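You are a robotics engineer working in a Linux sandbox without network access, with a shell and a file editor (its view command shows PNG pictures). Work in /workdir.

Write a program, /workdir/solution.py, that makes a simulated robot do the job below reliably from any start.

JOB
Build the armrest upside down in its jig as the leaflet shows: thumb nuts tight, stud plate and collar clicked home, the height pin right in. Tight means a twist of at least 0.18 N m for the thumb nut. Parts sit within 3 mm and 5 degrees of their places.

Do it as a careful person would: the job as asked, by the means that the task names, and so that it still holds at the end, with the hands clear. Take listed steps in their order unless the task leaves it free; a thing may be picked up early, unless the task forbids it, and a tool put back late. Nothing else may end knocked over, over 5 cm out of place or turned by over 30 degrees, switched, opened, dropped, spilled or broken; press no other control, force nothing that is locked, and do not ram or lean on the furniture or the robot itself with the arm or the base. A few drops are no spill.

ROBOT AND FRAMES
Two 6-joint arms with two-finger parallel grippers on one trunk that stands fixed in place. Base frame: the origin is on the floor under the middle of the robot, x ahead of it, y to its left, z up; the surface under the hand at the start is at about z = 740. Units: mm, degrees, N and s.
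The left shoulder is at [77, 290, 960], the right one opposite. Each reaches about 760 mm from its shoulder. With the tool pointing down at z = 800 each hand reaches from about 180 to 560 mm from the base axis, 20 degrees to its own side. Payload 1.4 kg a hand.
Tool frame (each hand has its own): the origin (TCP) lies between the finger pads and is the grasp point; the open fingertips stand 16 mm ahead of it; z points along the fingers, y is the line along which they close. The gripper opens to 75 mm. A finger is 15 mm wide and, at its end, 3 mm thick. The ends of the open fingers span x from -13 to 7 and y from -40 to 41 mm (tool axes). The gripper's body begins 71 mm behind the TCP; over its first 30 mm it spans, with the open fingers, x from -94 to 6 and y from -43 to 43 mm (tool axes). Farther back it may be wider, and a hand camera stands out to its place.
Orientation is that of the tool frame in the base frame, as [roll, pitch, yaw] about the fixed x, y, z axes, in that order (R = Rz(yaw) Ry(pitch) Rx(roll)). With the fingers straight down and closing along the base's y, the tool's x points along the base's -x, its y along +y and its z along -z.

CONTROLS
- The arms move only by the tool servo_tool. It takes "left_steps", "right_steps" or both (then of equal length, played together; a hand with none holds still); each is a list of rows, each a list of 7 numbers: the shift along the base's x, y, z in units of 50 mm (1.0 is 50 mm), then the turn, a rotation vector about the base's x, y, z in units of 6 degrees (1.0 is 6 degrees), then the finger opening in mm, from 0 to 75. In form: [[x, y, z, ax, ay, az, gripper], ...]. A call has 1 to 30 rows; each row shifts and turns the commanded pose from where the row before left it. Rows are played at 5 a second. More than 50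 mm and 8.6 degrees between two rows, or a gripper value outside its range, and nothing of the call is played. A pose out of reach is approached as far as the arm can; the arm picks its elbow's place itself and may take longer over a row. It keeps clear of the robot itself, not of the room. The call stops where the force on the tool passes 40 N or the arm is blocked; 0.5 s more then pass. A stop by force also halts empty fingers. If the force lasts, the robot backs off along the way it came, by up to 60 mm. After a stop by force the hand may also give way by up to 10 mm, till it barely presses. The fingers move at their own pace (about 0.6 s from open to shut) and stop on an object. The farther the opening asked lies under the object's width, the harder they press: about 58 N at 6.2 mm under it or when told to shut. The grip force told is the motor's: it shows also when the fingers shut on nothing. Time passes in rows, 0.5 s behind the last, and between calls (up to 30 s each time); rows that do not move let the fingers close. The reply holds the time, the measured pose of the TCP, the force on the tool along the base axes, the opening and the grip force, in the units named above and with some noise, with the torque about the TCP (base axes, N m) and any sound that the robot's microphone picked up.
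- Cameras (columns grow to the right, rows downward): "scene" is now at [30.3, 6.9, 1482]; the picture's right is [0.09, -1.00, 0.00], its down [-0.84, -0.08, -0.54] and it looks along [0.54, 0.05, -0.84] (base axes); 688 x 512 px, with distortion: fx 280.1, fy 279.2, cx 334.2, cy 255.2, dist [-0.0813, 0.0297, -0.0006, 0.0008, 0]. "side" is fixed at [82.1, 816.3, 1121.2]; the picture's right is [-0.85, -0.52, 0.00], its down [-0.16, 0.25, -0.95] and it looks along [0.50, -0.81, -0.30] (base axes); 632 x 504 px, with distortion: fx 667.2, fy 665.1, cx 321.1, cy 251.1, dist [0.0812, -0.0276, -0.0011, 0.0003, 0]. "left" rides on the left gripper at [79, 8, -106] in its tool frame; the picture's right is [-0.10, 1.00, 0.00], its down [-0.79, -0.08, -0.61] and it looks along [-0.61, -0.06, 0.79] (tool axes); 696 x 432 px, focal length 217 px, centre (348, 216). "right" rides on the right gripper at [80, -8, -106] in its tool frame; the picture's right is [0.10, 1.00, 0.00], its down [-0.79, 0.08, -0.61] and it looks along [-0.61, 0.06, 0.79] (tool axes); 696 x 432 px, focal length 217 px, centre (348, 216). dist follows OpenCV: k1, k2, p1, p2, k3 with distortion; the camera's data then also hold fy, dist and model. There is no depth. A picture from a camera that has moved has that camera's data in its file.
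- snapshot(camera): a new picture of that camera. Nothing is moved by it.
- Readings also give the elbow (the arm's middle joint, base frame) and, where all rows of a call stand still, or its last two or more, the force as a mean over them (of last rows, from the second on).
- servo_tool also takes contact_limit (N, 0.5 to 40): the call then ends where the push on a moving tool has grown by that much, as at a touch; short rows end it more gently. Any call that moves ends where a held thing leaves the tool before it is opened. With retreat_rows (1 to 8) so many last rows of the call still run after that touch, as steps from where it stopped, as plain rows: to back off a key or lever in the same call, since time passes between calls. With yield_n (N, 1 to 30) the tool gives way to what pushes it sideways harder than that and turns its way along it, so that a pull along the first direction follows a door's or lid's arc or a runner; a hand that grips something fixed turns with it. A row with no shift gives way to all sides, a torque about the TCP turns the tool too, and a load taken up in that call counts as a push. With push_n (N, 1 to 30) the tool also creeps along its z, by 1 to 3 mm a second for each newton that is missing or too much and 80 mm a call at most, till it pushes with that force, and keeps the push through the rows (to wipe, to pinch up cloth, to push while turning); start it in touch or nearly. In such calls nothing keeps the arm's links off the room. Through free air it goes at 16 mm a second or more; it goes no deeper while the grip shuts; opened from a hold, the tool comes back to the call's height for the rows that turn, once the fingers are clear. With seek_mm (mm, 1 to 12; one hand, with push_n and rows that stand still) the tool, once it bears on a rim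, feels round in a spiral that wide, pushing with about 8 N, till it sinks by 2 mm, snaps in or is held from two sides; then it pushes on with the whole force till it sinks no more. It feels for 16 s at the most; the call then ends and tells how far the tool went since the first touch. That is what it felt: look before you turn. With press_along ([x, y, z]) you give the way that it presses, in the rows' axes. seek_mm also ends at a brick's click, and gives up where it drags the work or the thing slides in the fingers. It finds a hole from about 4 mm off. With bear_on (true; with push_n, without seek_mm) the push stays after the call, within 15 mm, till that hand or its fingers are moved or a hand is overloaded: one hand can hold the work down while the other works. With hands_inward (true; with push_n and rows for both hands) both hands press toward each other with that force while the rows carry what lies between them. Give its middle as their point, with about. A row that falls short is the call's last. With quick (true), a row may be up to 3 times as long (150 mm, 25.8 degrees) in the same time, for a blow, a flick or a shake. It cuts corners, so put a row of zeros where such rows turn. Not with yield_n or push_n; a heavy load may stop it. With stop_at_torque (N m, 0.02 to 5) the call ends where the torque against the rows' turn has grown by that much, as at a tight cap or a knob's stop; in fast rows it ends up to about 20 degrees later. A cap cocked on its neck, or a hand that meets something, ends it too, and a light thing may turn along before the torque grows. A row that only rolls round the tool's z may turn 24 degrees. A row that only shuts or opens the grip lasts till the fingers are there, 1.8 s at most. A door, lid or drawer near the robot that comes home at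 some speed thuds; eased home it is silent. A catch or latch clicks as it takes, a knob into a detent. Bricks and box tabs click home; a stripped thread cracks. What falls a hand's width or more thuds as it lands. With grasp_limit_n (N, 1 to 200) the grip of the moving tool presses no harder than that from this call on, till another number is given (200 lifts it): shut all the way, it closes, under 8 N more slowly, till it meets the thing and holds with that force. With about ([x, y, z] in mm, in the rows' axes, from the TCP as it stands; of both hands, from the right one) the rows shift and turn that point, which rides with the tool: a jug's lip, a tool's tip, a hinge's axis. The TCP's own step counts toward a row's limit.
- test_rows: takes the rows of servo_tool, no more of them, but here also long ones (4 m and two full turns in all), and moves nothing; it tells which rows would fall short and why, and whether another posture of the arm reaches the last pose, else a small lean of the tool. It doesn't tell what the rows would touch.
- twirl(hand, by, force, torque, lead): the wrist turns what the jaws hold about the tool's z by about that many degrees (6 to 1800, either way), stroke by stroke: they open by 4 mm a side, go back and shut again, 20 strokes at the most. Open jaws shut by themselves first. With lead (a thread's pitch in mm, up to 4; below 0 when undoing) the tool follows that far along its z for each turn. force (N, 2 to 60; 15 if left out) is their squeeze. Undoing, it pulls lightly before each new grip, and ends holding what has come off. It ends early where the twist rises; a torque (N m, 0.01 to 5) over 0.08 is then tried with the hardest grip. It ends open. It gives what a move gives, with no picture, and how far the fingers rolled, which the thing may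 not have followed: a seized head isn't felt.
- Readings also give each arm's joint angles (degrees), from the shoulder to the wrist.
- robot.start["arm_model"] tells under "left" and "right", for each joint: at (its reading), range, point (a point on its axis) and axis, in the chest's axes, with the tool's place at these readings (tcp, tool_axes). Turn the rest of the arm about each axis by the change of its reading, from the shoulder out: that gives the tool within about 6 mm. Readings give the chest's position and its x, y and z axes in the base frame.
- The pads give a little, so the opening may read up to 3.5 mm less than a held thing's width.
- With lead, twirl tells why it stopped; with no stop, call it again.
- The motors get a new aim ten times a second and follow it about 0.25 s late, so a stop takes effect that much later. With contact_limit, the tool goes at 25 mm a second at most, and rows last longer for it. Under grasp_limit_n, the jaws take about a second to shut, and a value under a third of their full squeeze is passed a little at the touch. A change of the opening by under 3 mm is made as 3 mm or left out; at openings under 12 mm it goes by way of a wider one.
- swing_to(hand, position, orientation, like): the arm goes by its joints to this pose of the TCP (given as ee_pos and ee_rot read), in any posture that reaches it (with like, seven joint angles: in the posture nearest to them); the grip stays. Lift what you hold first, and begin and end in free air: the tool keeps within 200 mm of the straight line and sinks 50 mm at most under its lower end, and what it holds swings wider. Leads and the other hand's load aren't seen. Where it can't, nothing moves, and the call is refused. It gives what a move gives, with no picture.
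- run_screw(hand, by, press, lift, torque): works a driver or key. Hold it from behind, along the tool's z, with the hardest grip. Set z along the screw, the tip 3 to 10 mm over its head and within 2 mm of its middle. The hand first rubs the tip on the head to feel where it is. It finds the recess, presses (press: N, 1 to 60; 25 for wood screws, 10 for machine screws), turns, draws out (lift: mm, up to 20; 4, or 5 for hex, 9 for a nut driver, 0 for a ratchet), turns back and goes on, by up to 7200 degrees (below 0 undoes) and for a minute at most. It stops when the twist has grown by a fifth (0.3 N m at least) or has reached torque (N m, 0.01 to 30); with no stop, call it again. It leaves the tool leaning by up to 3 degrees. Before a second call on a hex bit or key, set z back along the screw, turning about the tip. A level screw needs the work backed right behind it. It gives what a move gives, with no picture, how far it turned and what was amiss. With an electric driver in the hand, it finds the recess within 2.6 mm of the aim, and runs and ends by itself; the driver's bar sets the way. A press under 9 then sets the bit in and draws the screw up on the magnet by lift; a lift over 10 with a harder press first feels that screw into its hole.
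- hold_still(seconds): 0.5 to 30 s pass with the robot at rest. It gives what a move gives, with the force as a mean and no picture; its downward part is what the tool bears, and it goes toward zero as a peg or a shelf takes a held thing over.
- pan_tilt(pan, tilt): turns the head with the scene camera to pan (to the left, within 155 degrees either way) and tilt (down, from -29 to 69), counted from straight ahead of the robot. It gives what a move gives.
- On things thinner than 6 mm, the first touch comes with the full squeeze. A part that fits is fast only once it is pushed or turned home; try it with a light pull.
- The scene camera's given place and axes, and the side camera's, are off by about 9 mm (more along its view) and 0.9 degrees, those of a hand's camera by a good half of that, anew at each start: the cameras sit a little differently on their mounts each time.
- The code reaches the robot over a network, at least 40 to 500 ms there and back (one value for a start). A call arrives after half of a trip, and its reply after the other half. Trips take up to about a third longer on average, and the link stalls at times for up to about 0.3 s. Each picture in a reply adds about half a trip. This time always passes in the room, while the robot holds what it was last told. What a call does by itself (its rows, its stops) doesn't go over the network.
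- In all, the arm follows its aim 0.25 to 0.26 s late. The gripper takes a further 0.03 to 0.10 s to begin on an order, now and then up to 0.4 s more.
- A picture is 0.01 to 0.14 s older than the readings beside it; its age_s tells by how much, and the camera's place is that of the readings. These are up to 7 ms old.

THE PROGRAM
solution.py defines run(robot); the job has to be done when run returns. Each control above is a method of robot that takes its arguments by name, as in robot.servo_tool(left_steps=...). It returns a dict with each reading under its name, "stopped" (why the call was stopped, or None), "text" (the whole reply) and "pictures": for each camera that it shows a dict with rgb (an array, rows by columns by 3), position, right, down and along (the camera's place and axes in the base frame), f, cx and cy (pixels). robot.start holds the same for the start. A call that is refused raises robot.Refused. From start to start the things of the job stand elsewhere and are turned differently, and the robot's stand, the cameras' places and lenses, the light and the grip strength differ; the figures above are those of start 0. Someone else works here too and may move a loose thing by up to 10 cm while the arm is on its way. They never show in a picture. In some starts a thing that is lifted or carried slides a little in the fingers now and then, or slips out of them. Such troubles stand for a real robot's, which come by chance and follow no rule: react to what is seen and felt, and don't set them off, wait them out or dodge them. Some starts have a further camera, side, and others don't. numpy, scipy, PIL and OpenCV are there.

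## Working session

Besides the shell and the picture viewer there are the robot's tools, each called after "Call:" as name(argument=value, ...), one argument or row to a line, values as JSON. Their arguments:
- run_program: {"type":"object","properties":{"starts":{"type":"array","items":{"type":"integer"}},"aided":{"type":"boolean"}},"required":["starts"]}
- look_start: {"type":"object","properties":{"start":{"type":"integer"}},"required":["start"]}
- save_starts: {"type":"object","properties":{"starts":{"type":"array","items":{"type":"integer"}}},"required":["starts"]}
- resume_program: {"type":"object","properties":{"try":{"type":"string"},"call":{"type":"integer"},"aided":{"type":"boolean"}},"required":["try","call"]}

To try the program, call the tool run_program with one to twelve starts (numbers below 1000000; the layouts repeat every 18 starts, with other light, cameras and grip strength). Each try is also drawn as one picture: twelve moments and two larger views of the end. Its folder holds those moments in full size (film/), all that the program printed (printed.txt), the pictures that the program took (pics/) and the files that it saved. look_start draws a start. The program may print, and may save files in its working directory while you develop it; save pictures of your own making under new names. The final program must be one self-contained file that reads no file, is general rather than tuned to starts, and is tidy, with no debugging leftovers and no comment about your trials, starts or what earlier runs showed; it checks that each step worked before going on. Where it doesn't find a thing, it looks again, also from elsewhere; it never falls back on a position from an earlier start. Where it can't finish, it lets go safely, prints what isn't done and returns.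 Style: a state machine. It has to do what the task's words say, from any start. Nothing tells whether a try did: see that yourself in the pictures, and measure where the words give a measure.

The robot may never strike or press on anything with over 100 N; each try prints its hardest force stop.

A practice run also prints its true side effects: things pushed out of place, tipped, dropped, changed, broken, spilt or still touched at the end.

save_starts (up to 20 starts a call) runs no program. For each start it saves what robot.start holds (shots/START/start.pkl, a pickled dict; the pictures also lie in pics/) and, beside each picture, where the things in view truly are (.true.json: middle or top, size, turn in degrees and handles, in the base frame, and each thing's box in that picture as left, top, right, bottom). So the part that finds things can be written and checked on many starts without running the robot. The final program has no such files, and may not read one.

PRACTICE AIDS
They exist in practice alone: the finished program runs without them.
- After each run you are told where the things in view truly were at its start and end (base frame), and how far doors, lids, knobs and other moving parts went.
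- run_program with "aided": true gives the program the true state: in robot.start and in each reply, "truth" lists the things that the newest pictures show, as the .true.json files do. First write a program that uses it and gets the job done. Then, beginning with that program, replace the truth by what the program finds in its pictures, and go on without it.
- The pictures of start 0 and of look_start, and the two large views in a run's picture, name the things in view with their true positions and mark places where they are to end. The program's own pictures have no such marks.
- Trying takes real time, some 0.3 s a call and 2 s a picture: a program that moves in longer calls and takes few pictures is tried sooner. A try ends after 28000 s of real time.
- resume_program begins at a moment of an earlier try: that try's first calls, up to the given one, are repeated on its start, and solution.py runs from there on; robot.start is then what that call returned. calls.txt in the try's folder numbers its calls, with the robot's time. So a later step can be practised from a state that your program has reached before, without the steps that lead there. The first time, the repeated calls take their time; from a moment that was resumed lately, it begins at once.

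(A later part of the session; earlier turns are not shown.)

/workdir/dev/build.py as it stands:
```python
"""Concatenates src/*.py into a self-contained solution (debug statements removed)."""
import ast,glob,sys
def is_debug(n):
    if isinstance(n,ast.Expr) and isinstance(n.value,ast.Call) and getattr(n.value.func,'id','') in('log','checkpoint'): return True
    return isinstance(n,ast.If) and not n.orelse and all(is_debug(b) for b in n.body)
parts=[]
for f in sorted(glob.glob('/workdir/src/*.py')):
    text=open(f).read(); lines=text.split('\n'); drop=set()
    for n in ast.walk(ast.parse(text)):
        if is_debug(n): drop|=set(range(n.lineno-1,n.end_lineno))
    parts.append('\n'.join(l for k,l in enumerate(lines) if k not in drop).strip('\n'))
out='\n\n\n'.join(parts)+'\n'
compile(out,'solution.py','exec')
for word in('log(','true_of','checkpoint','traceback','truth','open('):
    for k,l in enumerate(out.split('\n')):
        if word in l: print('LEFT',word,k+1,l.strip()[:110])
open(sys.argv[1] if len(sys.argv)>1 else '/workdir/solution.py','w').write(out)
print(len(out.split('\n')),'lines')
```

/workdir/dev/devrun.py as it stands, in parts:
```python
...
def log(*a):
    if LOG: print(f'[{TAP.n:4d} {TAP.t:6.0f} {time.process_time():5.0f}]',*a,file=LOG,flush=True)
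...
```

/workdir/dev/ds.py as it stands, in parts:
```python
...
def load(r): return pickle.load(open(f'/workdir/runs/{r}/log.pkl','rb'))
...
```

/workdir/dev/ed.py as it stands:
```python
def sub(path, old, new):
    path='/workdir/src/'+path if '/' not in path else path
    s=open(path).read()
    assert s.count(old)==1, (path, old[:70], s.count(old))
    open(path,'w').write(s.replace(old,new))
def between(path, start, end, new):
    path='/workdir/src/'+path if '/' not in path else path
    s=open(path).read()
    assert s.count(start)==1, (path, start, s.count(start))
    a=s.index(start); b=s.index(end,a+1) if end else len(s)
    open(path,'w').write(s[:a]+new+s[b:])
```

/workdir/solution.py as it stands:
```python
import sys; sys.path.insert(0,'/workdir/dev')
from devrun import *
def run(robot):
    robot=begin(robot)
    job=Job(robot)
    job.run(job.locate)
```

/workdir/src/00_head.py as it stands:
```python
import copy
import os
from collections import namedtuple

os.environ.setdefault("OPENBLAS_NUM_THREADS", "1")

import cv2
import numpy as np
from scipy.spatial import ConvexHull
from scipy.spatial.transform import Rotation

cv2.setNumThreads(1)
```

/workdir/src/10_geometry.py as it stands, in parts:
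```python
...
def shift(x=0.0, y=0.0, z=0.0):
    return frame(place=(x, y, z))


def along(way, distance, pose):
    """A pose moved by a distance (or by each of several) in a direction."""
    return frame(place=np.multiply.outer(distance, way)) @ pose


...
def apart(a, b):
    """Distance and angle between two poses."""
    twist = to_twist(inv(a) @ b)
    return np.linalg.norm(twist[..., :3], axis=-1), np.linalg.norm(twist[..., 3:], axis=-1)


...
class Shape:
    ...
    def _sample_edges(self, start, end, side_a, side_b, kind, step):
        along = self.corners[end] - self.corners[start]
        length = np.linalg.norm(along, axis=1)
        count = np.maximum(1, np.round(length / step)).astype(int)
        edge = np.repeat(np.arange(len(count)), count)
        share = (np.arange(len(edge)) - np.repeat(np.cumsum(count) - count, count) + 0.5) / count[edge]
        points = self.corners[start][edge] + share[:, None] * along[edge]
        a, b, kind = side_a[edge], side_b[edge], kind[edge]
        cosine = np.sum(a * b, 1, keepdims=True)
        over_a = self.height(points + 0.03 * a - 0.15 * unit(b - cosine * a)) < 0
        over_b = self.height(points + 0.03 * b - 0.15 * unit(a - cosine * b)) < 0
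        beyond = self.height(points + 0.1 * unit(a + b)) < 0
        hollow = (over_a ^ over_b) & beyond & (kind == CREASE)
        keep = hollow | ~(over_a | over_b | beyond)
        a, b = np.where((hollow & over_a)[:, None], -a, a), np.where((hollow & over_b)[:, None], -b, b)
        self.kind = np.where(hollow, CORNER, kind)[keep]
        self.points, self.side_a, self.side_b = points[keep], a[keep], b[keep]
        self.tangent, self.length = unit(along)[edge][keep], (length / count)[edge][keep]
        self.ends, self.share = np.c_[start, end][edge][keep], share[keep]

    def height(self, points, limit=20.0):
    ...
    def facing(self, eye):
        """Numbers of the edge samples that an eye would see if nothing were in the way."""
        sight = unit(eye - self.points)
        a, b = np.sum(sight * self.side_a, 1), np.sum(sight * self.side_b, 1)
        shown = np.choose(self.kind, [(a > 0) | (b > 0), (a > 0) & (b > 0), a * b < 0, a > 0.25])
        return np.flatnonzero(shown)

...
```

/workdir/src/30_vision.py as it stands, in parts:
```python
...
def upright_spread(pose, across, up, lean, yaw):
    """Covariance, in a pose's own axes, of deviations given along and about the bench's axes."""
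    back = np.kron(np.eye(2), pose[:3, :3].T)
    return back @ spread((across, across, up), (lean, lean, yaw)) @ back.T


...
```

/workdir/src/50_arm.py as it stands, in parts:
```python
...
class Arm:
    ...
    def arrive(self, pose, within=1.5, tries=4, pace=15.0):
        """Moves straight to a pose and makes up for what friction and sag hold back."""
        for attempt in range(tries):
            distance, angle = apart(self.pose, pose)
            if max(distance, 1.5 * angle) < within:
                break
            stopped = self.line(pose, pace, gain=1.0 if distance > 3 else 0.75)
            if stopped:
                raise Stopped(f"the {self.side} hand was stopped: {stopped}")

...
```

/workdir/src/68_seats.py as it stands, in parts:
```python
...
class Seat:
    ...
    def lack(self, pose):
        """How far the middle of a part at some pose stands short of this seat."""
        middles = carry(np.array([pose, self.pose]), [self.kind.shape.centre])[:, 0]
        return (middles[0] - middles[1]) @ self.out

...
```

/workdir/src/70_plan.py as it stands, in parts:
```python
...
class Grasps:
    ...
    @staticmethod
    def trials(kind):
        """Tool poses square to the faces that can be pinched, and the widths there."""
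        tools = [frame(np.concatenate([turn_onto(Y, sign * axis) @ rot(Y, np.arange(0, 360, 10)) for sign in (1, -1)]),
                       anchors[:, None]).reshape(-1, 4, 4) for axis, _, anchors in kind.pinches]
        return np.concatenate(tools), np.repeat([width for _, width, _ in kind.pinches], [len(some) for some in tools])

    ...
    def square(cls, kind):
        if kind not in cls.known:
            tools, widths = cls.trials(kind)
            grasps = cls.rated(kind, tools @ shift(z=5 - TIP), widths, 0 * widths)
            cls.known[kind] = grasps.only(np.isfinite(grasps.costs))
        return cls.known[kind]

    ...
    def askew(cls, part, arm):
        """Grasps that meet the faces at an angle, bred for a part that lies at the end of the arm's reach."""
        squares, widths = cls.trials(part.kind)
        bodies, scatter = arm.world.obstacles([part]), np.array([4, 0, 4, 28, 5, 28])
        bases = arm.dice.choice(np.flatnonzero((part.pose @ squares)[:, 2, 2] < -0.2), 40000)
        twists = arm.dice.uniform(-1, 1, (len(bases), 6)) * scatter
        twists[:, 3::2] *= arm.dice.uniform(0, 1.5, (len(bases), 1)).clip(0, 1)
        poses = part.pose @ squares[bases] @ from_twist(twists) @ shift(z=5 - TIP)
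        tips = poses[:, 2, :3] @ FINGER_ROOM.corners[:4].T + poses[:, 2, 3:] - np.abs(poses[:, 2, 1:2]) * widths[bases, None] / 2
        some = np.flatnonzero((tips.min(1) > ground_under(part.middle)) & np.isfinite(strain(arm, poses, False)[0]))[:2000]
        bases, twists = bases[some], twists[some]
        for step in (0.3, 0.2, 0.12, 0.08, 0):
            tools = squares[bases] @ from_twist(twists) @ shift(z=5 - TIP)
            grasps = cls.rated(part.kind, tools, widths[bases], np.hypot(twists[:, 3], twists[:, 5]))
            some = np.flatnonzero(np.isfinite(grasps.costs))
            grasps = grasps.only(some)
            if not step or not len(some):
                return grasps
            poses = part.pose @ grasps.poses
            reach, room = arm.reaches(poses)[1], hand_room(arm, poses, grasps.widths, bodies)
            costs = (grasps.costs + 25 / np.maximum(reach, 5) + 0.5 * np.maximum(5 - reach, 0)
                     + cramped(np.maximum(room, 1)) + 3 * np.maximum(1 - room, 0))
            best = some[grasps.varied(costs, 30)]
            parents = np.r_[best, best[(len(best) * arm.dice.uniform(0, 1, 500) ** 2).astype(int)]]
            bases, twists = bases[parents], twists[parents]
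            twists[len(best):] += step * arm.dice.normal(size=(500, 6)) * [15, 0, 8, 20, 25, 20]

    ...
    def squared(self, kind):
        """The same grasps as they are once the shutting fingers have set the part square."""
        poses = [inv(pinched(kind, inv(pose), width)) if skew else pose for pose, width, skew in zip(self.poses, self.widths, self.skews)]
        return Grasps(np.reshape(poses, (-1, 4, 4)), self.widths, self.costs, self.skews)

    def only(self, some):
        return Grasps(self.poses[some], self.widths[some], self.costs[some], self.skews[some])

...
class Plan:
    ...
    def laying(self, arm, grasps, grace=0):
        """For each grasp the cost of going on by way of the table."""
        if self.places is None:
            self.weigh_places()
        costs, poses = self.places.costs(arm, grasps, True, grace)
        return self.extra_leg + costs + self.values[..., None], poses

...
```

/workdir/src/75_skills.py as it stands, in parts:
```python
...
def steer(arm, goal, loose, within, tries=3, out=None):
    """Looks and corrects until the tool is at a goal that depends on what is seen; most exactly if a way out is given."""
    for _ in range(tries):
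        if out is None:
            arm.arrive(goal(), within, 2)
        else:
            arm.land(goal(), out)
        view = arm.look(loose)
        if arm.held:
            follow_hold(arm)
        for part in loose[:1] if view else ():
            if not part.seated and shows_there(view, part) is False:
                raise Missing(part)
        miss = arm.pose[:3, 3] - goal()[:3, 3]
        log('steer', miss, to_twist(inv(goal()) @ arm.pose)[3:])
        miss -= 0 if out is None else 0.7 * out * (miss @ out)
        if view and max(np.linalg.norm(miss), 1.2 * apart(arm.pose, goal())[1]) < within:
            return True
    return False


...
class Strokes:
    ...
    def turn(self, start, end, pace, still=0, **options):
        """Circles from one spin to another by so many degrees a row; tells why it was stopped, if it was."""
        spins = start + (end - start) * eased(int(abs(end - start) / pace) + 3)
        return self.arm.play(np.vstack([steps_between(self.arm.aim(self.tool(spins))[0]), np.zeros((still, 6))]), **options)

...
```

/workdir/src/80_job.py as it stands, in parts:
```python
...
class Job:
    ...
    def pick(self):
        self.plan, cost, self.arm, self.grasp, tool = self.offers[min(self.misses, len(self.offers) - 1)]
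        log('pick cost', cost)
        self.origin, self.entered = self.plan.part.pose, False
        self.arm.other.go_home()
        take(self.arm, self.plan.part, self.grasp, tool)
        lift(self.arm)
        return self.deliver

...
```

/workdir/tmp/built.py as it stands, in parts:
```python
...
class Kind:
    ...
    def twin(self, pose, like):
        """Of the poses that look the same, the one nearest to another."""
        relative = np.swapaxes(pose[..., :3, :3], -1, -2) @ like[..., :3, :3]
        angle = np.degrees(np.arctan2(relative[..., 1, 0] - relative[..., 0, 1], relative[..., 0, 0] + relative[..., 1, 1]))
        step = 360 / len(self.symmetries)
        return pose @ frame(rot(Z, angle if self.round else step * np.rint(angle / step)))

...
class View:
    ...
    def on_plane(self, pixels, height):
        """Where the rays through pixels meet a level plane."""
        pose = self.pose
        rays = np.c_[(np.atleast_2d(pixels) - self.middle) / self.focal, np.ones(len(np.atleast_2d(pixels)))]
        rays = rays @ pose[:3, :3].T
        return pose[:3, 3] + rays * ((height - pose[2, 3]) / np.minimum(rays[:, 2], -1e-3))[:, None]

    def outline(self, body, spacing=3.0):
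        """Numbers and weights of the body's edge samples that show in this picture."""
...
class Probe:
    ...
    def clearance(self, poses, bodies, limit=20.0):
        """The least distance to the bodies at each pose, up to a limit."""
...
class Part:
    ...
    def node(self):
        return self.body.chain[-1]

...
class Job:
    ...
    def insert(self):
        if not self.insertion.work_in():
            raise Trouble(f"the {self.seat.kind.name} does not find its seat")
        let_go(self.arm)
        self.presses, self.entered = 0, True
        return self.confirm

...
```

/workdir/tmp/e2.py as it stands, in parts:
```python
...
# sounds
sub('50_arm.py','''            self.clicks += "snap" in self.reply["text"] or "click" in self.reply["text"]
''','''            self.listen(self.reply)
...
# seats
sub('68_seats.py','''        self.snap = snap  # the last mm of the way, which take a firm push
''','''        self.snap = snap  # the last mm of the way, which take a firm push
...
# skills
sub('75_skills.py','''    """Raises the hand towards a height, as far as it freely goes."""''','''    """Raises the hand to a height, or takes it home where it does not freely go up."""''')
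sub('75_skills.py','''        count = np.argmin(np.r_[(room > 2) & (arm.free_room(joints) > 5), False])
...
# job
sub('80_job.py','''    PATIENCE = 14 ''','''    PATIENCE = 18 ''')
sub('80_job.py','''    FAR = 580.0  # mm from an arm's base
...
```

```bash
cd /workdir && cat > tmp/e1.py <<'E'
import sys; sys.path.insert(0,'dev')
from ed import *
between('src/30_vision.py','    def on_plane(self','    def outline(self','')
E
cat dev/ed.py; for n in 1953 2096 2292 2420 2800 2825 2899 3025 3146; do sed -n ${n}p tmp/built.py; done
```

```text
def sub(path, old, new):
    path='/workdir/src/'+path if '/' not in path else path
    s=open(path).read()
    assert s.count(old)==1, (path, old[:70], s.count(old))
    open(path,'w').write(s.replace(old,new))
def between(path, start, end, new):
    path='/workdir/src/'+path if '/' not in path else path
    s=open(path).read()
    assert s.count(start)==1, (path, start, s.count(start))
    a=s.index(start); b=s.index(end,a+1) if end else len(s)
    open(path,'w').write(s[:a]+new+s[b:])
        distance, angle = apart(self.kind.twin(inside, self.pose) @ shift(*self.kind.shape.centre), self.pose @ shift(*self.kind.shape.centre))
        poses = [inv(pinched(kind, inv(pose), width)) if skew else pose for pose, width, skew in zip(self.poses, self.widths, self.skews)]
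                    onward[some] = np.minimum(onward[some], self.laying(arm, grasps.only(some).squared(kind))[0].min((0, 1), initial=np.inf))
    part.node.cov = part.node.cov + upright_spread(part.pose, 1.0, 0.05 + skew / 10 + 0.5 * (kind.weight < 0.4), 0.05 + skew / 4, 1 + skew / 4)
        grasps = [frame(DOWN @ rot(Y, lean), (0, 0, height)) @ shift(z=5 - TIP) for lean in range(-60, 31, 10) for height in (18, 20.5)]
        self.turn(spin, spin - self.STEP * max(np.argmin(np.r_[ahead, False]), 1), 5, push_n=4, press_along=[0, 0, -1], stop_at_torque=0.4)
        self.world = self.seat = self.plan = self.arm = self.offers = self.grasp = self.insertion = self.origin = self.failed = self.trouble = None
            if not other.seated and (load.clearance(lifted, [other.body]).min() < -1 or load.clearance(entering, [other.body]).min() < 8):
            poses = [part.pose] + list(along(seat.out, np.arange(0, max(seat.lack(part.pose), 0) + 4, 3), part.kind.twin(seat.pose, part.pose)))
```

```bash
cd /workdir && cp -r src old/src_040 && cat > tmp/e1.py <<'E'
import sys; sys.path.insert(0,'dev')
from ed import *
between('30_vision.py','    def on_plane(self','    def outline(self','')
sub('10_geometry.py','''        self.ends, self.share = np.c_[start, end][edge][keep], share[keep]
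''','')
sub('50_arm.py','''        for attempt in range(tries):
            distance, angle = apart(self.pose, pose)''','''        for _ in range(tries):
            distance, angle = apart(self.pose, pose)''')
sub('80_job.py','''        self.plan, cost, self.arm, self.grasp, tool = self.offers[min(self.misses, len(self.offers) - 1)]
        log('pick cost', cost)
''','''        self.plan, _, self.arm, self.grasp, tool = self.offers[min(self.misses, len(self.offers) - 1)]
        log('pick cost', _)
''')
sub('68_seats.py','''        distance, angle = apart(self.kind.twin(inside, self.pose) @ shift(*self.kind.shape.centre), self.pose @ shift(*self.kind.shape.centre))
''','''        middle = shift(*self.kind.shape.centre)
        distance, angle = apart(self.kind.twin(inside, self.pose) @ middle, self.pose @ middle)
''')
sub('70_plan.py','''if skew else pose for pose, width, skew in zip(''','''if skew else pose
                 for pose, width, skew in zip(''')
sub('70_plan.py','''                    onward[some] = np.minimum(onward[some], self.laying(arm, grasps.only(some).squared(kind))[0].min((0, 1), initial=np.inf))
''','''                    laying = self.laying(arm, grasps.only(some).squared(kind))[0]
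                    onward[some] = np.minimum(onward[some], laying.min((0, 1), initial=np.inf))
''')
sub('70_plan.py','def trials(kind)','def facing(kind)')
sub('70_plan.py','tools, widths = cls.trials(kind)','tools, widths = cls.facing(kind)')
sub('70_plan.py','squares, widths = cls.trials(part.kind)','squares, widths = cls.facing(part.kind)')
sub('75_skills.py','''    part.node.cov = part.node.cov + upright_spread(part.pose, 1.0, 0.05 + skew / 10 + 0.5 * (kind.weight < 0.4), 0.05 + skew / 4, 1 + skew / 4)
''','''    lifted = 0.05 + skew / 10 + 0.5 * (kind.weight < 0.4)
    part.node.cov = part.node.cov + upright_spread(part.pose, 1.0, lifted, 0.05 + skew / 4, 1 + skew / 4)
''')
sub('75_skills.py','''shift(z=5 - TIP) for lean in range(-60''','''shift(z=5 - TIP)
                  for lean in range(-60''')
sub('75_skills.py','''        self.turn(spin, spin - self.STEP * max(np.argmin(np.r_[ahead, False]), 1), 5, push_n=4,''','''        span = self.STEP * max(np.argmin(np.r_[ahead, False]), 1)
        self.turn(spin, spin - span, 5, push_n=4,''')
sub('80_job.py','''self.grasp = self.insertion = self.origin = self.failed = self.trouble = None
''','''self.grasp = self.insertion = self.origin = None
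        self.failed = self.trouble = None
''')
sub('80_job.py','''.min() < -1 or load.clearance(entering''','''.min() < -1
                                     or load.clearance(entering''')
sub('80_job.py','''            poses = [part.pose] + list(along(seat.out, np.arange(0, max(seat.lack(part.pose), 0) + 4, 3), part.kind.twin(seat.pose, part.pose)))
''','''            lacks = np.arange(0, max(seat.lack(part.pose), 0) + 4, 3)
            poses = [part.pose] + list(along(seat.out, lacks, part.kind.twin(seat.pose, part.pose)))
''')
sub('00_head.py','import copy\n','''"""Builds the armrest upside down in its jig.

The bench and the parts are described by their shapes, and found by laying their outlines on the edges in the pictures.
Each picture of the bench also teaches how the true place of a hand differs from its reading. For each seat of the
leaflet the state machine (Job, at the end of the file) plans a grasp, takes the part, works it in, turns or presses it
home and looks whether it sits; after any trouble it clears the hands, looks again and plans anew.
"""
import copy
''')
E
python tmp/e1.py && python dev/build.py && python tmp/lint.py solution.py
```

```text
LEFT log( 1021 return np.log(np.asarray(rgb, np.float32) + 4)
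3255 lines
long lines []
```

Call:
run_program(
  starts=[110,111,113,115,125,101],
)

```text
start 110: the program ran to its end; ended at 1820 s after 1064 calls; force stops 0; side effects: none; picture: runs/041_start110/film.png
truly, at the start (base frame, mm): arm pad middle [303.0, -114.0, 753.0], turned 49.0 degrees; glide strip middle [608.0, 275.0, 760.0], turned -91.0 degrees; arm column middle [502.0, 278.0, 796.0], turned -93.0 degrees; spacer middle [531.0, -288.0, 752.0], turned -164.0 degrees; slide liner middle [497.0, -209.0, 768.0], turned 142.0 degrees; spacer middle [548.0, -222.0, 752.0], turned 81.0 degrees; slide liner middle [609.0, -206.0, 768.0], turned 77.0 degrees; seat bracket middle [567.0, -57.0, 753.0], turned -101.0 degrees; height pin middle [593.0, -275.0, 770.0], turned -90.0 degrees; stud plate middle [439.0, 272.0, 772.0], turned -93.0 degrees; thumb nut middle [413.0, -315.0, 760.0], turned -90.0 degrees; thumb nut middle [413.0, -375.0, 760.0], turned -90.0 degrees; column collar middle [471.0, -283.0, 759.0], turned -114.0 degrees
truly, at the end (base frame, mm): arm pad middle [508.0, 1.0, 765.0], turned 90.0 degrees; glide strip middle [508.0, 0.0, 792.0], turned -90.0 degrees; arm column middle [508.0, 0.0, 844.0], turned -90.0 degrees; spacer middle [508.0, 67.0, 806.0], turned -169.0 degrees; slide liner middle [508.0, -14.0, 882.0], turned -90.0 degrees; spacer middle [507.0, -66.0, 806.0], turned 83.0 degrees; slide liner middle [508.0, 14.0, 882.0], turned 90.0 degrees; seat bracket middle [548.0, 0.0, 869.0], turned -90.0 degrees; height pin middle [503.0, 0.0, 837.0], turned -91.0 degrees; stud plate middle [508.0, 1.0, 796.0], turned 90.0 degrees; thumb nut middle [508.0, -65.0, 822.0], turned -155.0 degrees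; thumb nut middle [509.0, 67.0, 822.0], turned 169.0 degrees; column collar middle [508.0, 0.0, 895.0], turned -91.0 degrees; height lever middle [413.0, 595.0, 771.0], turned 180.0 degrees; lever paddle middle [473.0, 574.0, 768.0], turned 90.0 degrees; spring guide middle [543.0, 500.0, 756.0], turned -90.0 degrees
the arm pad is in its place
the stud plate is in its place
the glide strip is in its place
the arm column is in its place
the spacer is in its place
the spacer is in its place
the thumb nut takes a twist of 0.72 N m
the thumb nut is in its place
the thumb nut takes a twist of 0.49 N m
the thumb nut is in its place
the slide liner is in its place
the slide liner is in its place
the column collar is in its place
the seat bracket is in its place
the height pin is in its place
the armrest is built

start 111: the program ran to its end; ended at 1984 s after 1116 calls; force stops 0; side effects: none; picture: runs/041_start111/film.png
truly, at the start (base frame, mm): arm pad middle [677.0, 9.0, 753.0], turned -88.0 degrees; glide strip middle [608.0, 325.0, 760.0], turned -91.0 degrees; arm column middle [521.0, 357.0, 796.0], turned -64.0 degrees; spacer middle [440.0, -158.0, 752.0], turned -173.0 degrees; slide liner middle [504.0, -153.0, 768.0], turned -110.0 degrees; spacer middle [487.0, -202.0, 752.0], turned -1.0 degrees; slide liner middle [580.0, -165.0, 768.0], turned -43.0 degrees; seat bracket middle [608.0, -360.0, 751.0], turned -7.0 degrees; height pin middle [593.0, -225.0, 770.0], turned -90.0 degrees; stud plate middle [428.0, 325.0, 772.0], turned -90.0 degrees; thumb nut middle [413.0, -265.0, 760.0], turned -90.0 degrees; thumb nut middle [441.0, -315.0, 760.0], turned -58.0 degrees; column collar middle [502.0, -269.0, 759.0],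 turned -92.0 degrees
truly, at the end (base frame, mm): arm pad middle [508.0, 51.0, 765.0], turned -90.0 degrees; glide strip middle [508.0, 51.0, 792.0], turned 89.0 degrees; arm column middle [507.0, 51.0, 844.0], turned -91.0 degrees; spacer middle [508.0, 117.0, 806.0], turned -178.0 degrees; slide liner middle [507.0, 36.0, 882.0], turned -91.0 degrees; spacer middle [508.0, -16.0, 806.0], turned -8.0 degrees; slide liner middle [508.0, 64.0, 882.0], turned 89.0 degrees; seat bracket middle [547.0, 50.0, 869.0], turned -91.0 degrees; height pin middle [502.0, 51.0, 837.0], turned -91.0 degrees; stud plate middle [508.0, 51.0, 796.0], turned -91.0 degrees; thumb nut middle [509.0, 117.0, 822.0], turned -103.0 degrees; thumb nut middle [508.0, -15.0, 822.0], turned 79.0 degrees; column collar middle [507.0, 51.0, 895.0], turned -90.0 degrees; lever paddle middle [473.0, 624.0, 768.0], turned 90.0 degrees; spring guide middle [543.0, 550.0, 756.0], turned -90.0 degrees; tilt spring middle [543.0, 630.0, 768.0], turned -90.0 degrees
the arm pad is in its place
the stud plate is in its place
the glide strip is in its place
the arm column is in its place
the spacer is in its place
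the spacer is in its place
the thumb nut takes a twist of 0.67 N m
the thumb nut is in its place
the column collar is not where it was
the thumb nut takes a twist of 0.41 N m
the thumb nut is in its place
the slide liner is in its place
the slide liner is in its place
the column collar is in its place
the seat bracket has shifted in the fingers
the seat bracket is in its place
the height pin is in its place
the armrest is built

start 113: the program ran to its end; ended at 2146 s after 1114 calls; force stops 0; side effects: none; picture: runs/041_start113/film.png
truly, at the start (base frame, mm): arm pad middle [634.0, 40.0, 753.0], turned -97.0 degrees; glide strip middle [608.0, 325.0, 760.0], turned -91.0 degrees; arm column middle [532.0, 324.0, 796.0], turned -97.0 degrees; spacer middle [477.0, -157.0, 752.0], turned 168.0 degrees; slide liner middle [520.0, -198.0, 760.0], turned -30.0 degrees; spacer middle [544.0, -236.0, 752.0], turned -93.0 degrees; slide liner middle [592.0, -323.0, 768.0], turned 76.0 degrees; seat bracket middle [613.0, -131.0, 760.0], turned 75.0 degrees; height pin middle [593.0, -225.0, 770.0], turned -90.0 degrees; stud plate middle [436.0, 330.0, 772.0], turned -91.0 degrees; thumb nut middle [413.0, -265.0, 760.0], turned -90.0 degrees; thumb nut middle [413.0, -325.0, 760.0], turned -90.0 degrees; column collar middle [487.0, -233.0, 759.0], turned -105.0 degrees
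truly, at the end (base frame, mm): arm pad middle [508.0, 50.0, 765.0], turned -90.0 degrees; glide strip middle [509.0, 50.0, 792.0], turned 89.0 degrees; arm column middle [509.0, 51.0, 844.0], turned -91.0 degrees; spacer middle [509.0, 117.0, 806.0], turned 128.0 degrees; slide liner middle [509.0, 65.0, 882.0], turned 90.0 degrees; spacer middle [507.0, -15.0, 806.0], turned 11.0 degrees; slide liner middle [509.0, 37.0, 882.0], turned -91.0 degrees; seat bracket middle [549.0, 50.0, 869.0], turned -91.0 degrees; height pin middle [503.0, 51.0, 838.0], turned -91.0 degrees; stud plate middle [508.0, 50.0, 796.0], turned 89.0 degrees; thumb nut middle [509.0, 116.0, 822.0], turned -118.0 degrees; thumb nut middle [507.0, -16.0, 822.0], turned 61.0 degrees; column collar middle [509.0, 51.0, 895.0], turned -90.0 degrees; height lever middle [413.0, 645.0, 771.0], turned 180.0 degrees; spring guide middle [543.0, 550.0, 756.0], turned -90.0 degrees; tilt spring middle [543.0, 630.0, 768.0], turned -90.0 degrees
the arm pad is in its place
the stud plate is in its place
the glide strip has shifted in the fingers
the glide strip is in its place
the arm column is in its place
the spacer is in its place
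the spacer is in its place
the thumb nut takes a twist of 0.45 N m
the thumb nut is in its place
the thumb nut takes a twist of 0.42 N m
the thumb nut is in its place
the slide liner is in its place
the slide liner is in its place
the column collar is in its place
the seat bracket is in its place
the height pin is in its place
the armrest is built

start 115: the program ran to its end; ended at 2290 s after 1201 calls; force stops 0; side effects: none; picture: runs/041_start115/film.png
truly, at the start (base frame, mm): arm pad middle [335.0, -56.0, 753.0], turned 71.0 degrees; glide strip middle [608.0, 225.0, 760.0], turned -91.0 degrees; arm column middle [522.0, 225.0, 796.0], turned -92.0 degrees; spacer middle [664.0, -282.0, 749.0], turned -108.0 degrees; slide liner middle [414.0, -281.0, 768.0], turned -132.0 degrees; spacer middle [572.0, -245.0, 752.0], turned -29.0 degrees; slide liner middle [585.0, -373.0, 768.0], turned -86.0 degrees; seat bracket middle [684.0, -482.0, 767.0], turned 57.0 degrees; height pin middle [593.0, -325.0, 770.0], turned -90.0 degrees; stud plate middle [459.0, 214.0, 767.0], turned 86.0 degrees; thumb nut middle [478.0, -267.0, 760.0], turned 48.0 degrees; thumb nut middle [422.0, -392.0, 760.0], turned 82.0 degrees; column collar middle [488.0, -376.0, 759.0], turned -66.0 degrees
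truly, at the end (base frame, mm): arm pad middle [508.0, -49.0, 765.0], turned 90.0 degrees; glide strip middle [508.0, -50.0, 792.0], turned -90.0 degrees; arm column middle [509.0, -50.0, 844.0], turned -90.0 degrees; spacer middle [507.0, -115.0, 806.0], turned -96.0 degrees; slide liner middle [509.0, -36.0, 882.0], turned 90.0 degrees; spacer middle [509.0, 16.0, 806.0], turned 7.0 degrees; slide liner middle [509.0, -64.0, 882.0], turned -90.0 degrees; seat bracket middle [549.0, -50.0, 869.0], turned -90.0 degrees; height pin middle [502.0, -50.0, 837.0], turned -90.0 degrees; stud plate middle [508.0, -49.0, 796.0], turned -90.0 degrees; thumb nut middle [508.0, 17.0, 822.0], turned 48.0 degrees; thumb nut middle [508.0, -115.0, 822.0], turned -99.0 degrees; column collar middle [509.0, -50.0, 895.0], turned -90.0 degrees; height lever middle [413.0, 545.0, 771.0], turned 180.0 degrees; lever paddle middle [473.0, 524.0, 768.0], turned 90.0 degrees; spring guide middle [543.0, 450.0, 756.0], turned -90.0 degrees
the arm pad is in its place
the stud plate is not where it was
the stud plate is in its place
the glide strip is in its place
the arm column is in its place
the spacer is in its place
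the spacer is in its place
the thumb nut takes a twist of 0.39 N m
the thumb nut is in its place
the thumb nut takes a twist of 0.62 N m
the thumb nut is in its place
the slide liner is in its place
the slide liner is in its place
the column collar is in its place
the seat bracket is in its place
the height pin is in its place
the armrest is built

start 125: the program ran to its end; ended at 2134 s after 1073 calls; force stops 0; side effects: none; picture: runs/041_start125/film.png
truly, at the start (base frame, mm): arm pad middle [337.0, -187.0, 753.0], turned 63.0 degrees; glide strip middle [730.0, -129.0, 760.0], turned -136.0 degrees; arm column middle [672.0, -41.0, 796.0], turned 45.0 degrees; spacer middle [248.0, -329.0, 752.0], turned -137.0 degrees; slide liner middle [303.0, -389.0, 768.0], turned -56.0 degrees; spacer middle [341.0, -424.0, 752.0], turned 98.0 degrees; slide liner middle [395.0, -479.0, 768.0], turned 29.0 degrees; seat bracket middle [246.0, -602.0, 751.0], turned 84.0 degrees; height pin middle [332.0, -508.0, 770.0], turned -135.0 degrees; stud plate middle [603.0, -2.0, 772.0], turned -135.0 degrees; thumb nut middle [205.0, -348.0, 760.0], turned 169.0 degrees; thumb nut middle [133.0, -451.0, 760.0], turned -135.0 degrees; column collar middle [239.0, -449.0, 759.0], turned -101.0 degrees; leaflet middle [607.0, -491.0, 873.0], turned -133.0 degrees
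truly, at the end (base frame, mm): arm pad middle [466.0, -253.0, 765.0], turned 45.0 degrees; glide strip middle [466.0, -253.0, 792.0], turned -136.0 degrees; arm column middle [466.0, -252.0, 844.0], turned 45.0 degrees; spacer middle [419.0, -298.0, 806.0], turned 66.0 degrees; slide liner middle [456.0, -263.0, 882.0], turned -135.0 degrees; spacer middle [512.0, -206.0, 806.0], turned 142.0 degrees; slide liner middle [476.0, -242.0, 882.0], turned 45.0 degrees; seat bracket middle [494.0, -281.0, 869.0], turned -135.0 degrees; height pin middle [462.0, -249.0, 837.0], turned -135.0 degrees; stud plate middle [466.0, -253.0, 796.0], turned -136.0 degrees; thumb nut middle [418.0, -299.0, 822.0], turned -37.0 degrees; thumb nut middle [513.0, -207.0, 822.0], turned 35.0 degrees; column collar middle [466.0, -252.0, 895.0], turned 45.0 degrees; leaflet middle [607.0, -491.0, 873.0], turned -133.0 degrees
the arm pad is in its place
the stud plate is in its place
the glide strip is in its place
the arm column is in its place
the spacer is in its place
the spacer is in its place
the thumb nut takes a twist of 0.42 N m
the thumb nut is in its place
the thumb nut takes a twist of 0.46 N m
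the thumb nut is in its place
the slide liner is in its place
the slide liner is in its place
the column collar is in its place
the seat bracket is in its place
the height pin is in its place
the armrest is built

start 101: the program ran to its end; ended at 2019 s after 1028 calls; force stops 0; side effects: none; picture: runs/041_start101/film.png
truly, at the start (base frame, mm): arm pad middle [317.0, 5.0, 753.0], turned -30.0 degrees; glide strip middle [608.0, 275.0, 760.0], turned -91.0 degrees; arm column middle [511.0, 267.0, 796.0], turned -91.0 degrees; spacer middle [460.0, -201.0, 752.0], turned -103.0 degrees; slide liner middle [588.0, -228.0, 768.0], turned -9.0 degrees; spacer middle [528.0, -266.0, 752.0], turned 164.0 degrees; slide liner middle [595.0, -329.0, 768.0], turned 146.0 degrees; seat bracket middle [523.0, -384.0, 762.0], turned 33.0 degrees; height pin middle [593.0, -275.0, 770.0], turned -90.0 degrees; stud plate middle [442.0, 275.0, 772.0], turned -94.0 degrees; thumb nut middle [413.0, -315.0, 760.0], turned -90.0 degrees; thumb nut middle [477.0, -260.0, 760.0], turned 79.0 degrees; column collar middle [475.0, -318.0, 759.0], turned 157.0 degrees
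truly, at the end (base frame, mm): arm pad middle [508.0, 0.0, 765.0], turned -90.0 degrees; glide strip middle [507.0, 1.0, 792.0], turned -90.0 degrees; arm column middle [507.0, 1.0, 844.0], turned -90.0 degrees; spacer middle [508.0, -65.0, 806.0], turned -115.0 degrees; slide liner middle [508.0, 15.0, 882.0], turned 90.0 degrees; spacer middle [508.0, 67.0, 806.0], turned 141.0 degrees; slide liner middle [508.0, -13.0, 882.0], turned -90.0 degrees; seat bracket middle [547.0, 0.0, 869.0], turned -90.0 degrees; height pin middle [502.0, 1.0, 838.0], turned -90.0 degrees; stud plate middle [508.0, 0.0, 796.0], turned 90.0 degrees; thumb nut middle [508.0, -66.0, 822.0], turned 54.0 degrees; thumb nut middle [509.0, 66.0, 822.0], turned -12.0 degrees; column collar middle [507.0, 1.0, 895.0], turned 89.0 degrees; height lever middle [413.0, 595.0, 771.0], turned 180.0 degrees; lever paddle middle [473.0, 574.0, 768.0], turned 90.0 degrees; spring guide middle [543.0, 500.0, 756.0], turned -90.0 degrees
the arm pad is in its place
the stud plate is in its place
the glide strip is in its place
the arm column is in its place
the spacer is not where it was
the spacer is in its place
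the spacer is in its place
the thumb nut takes a twist of 0.60 N m
the thumb nut is in its place
the thumb nut takes a twist of 0.67 N m
the thumb nut is in its place
the slide liner is in its place
the slide liner is in its place
the column collar is in its place
the seat bracket is in its place
the height pin is in its place
the armrest is built
```

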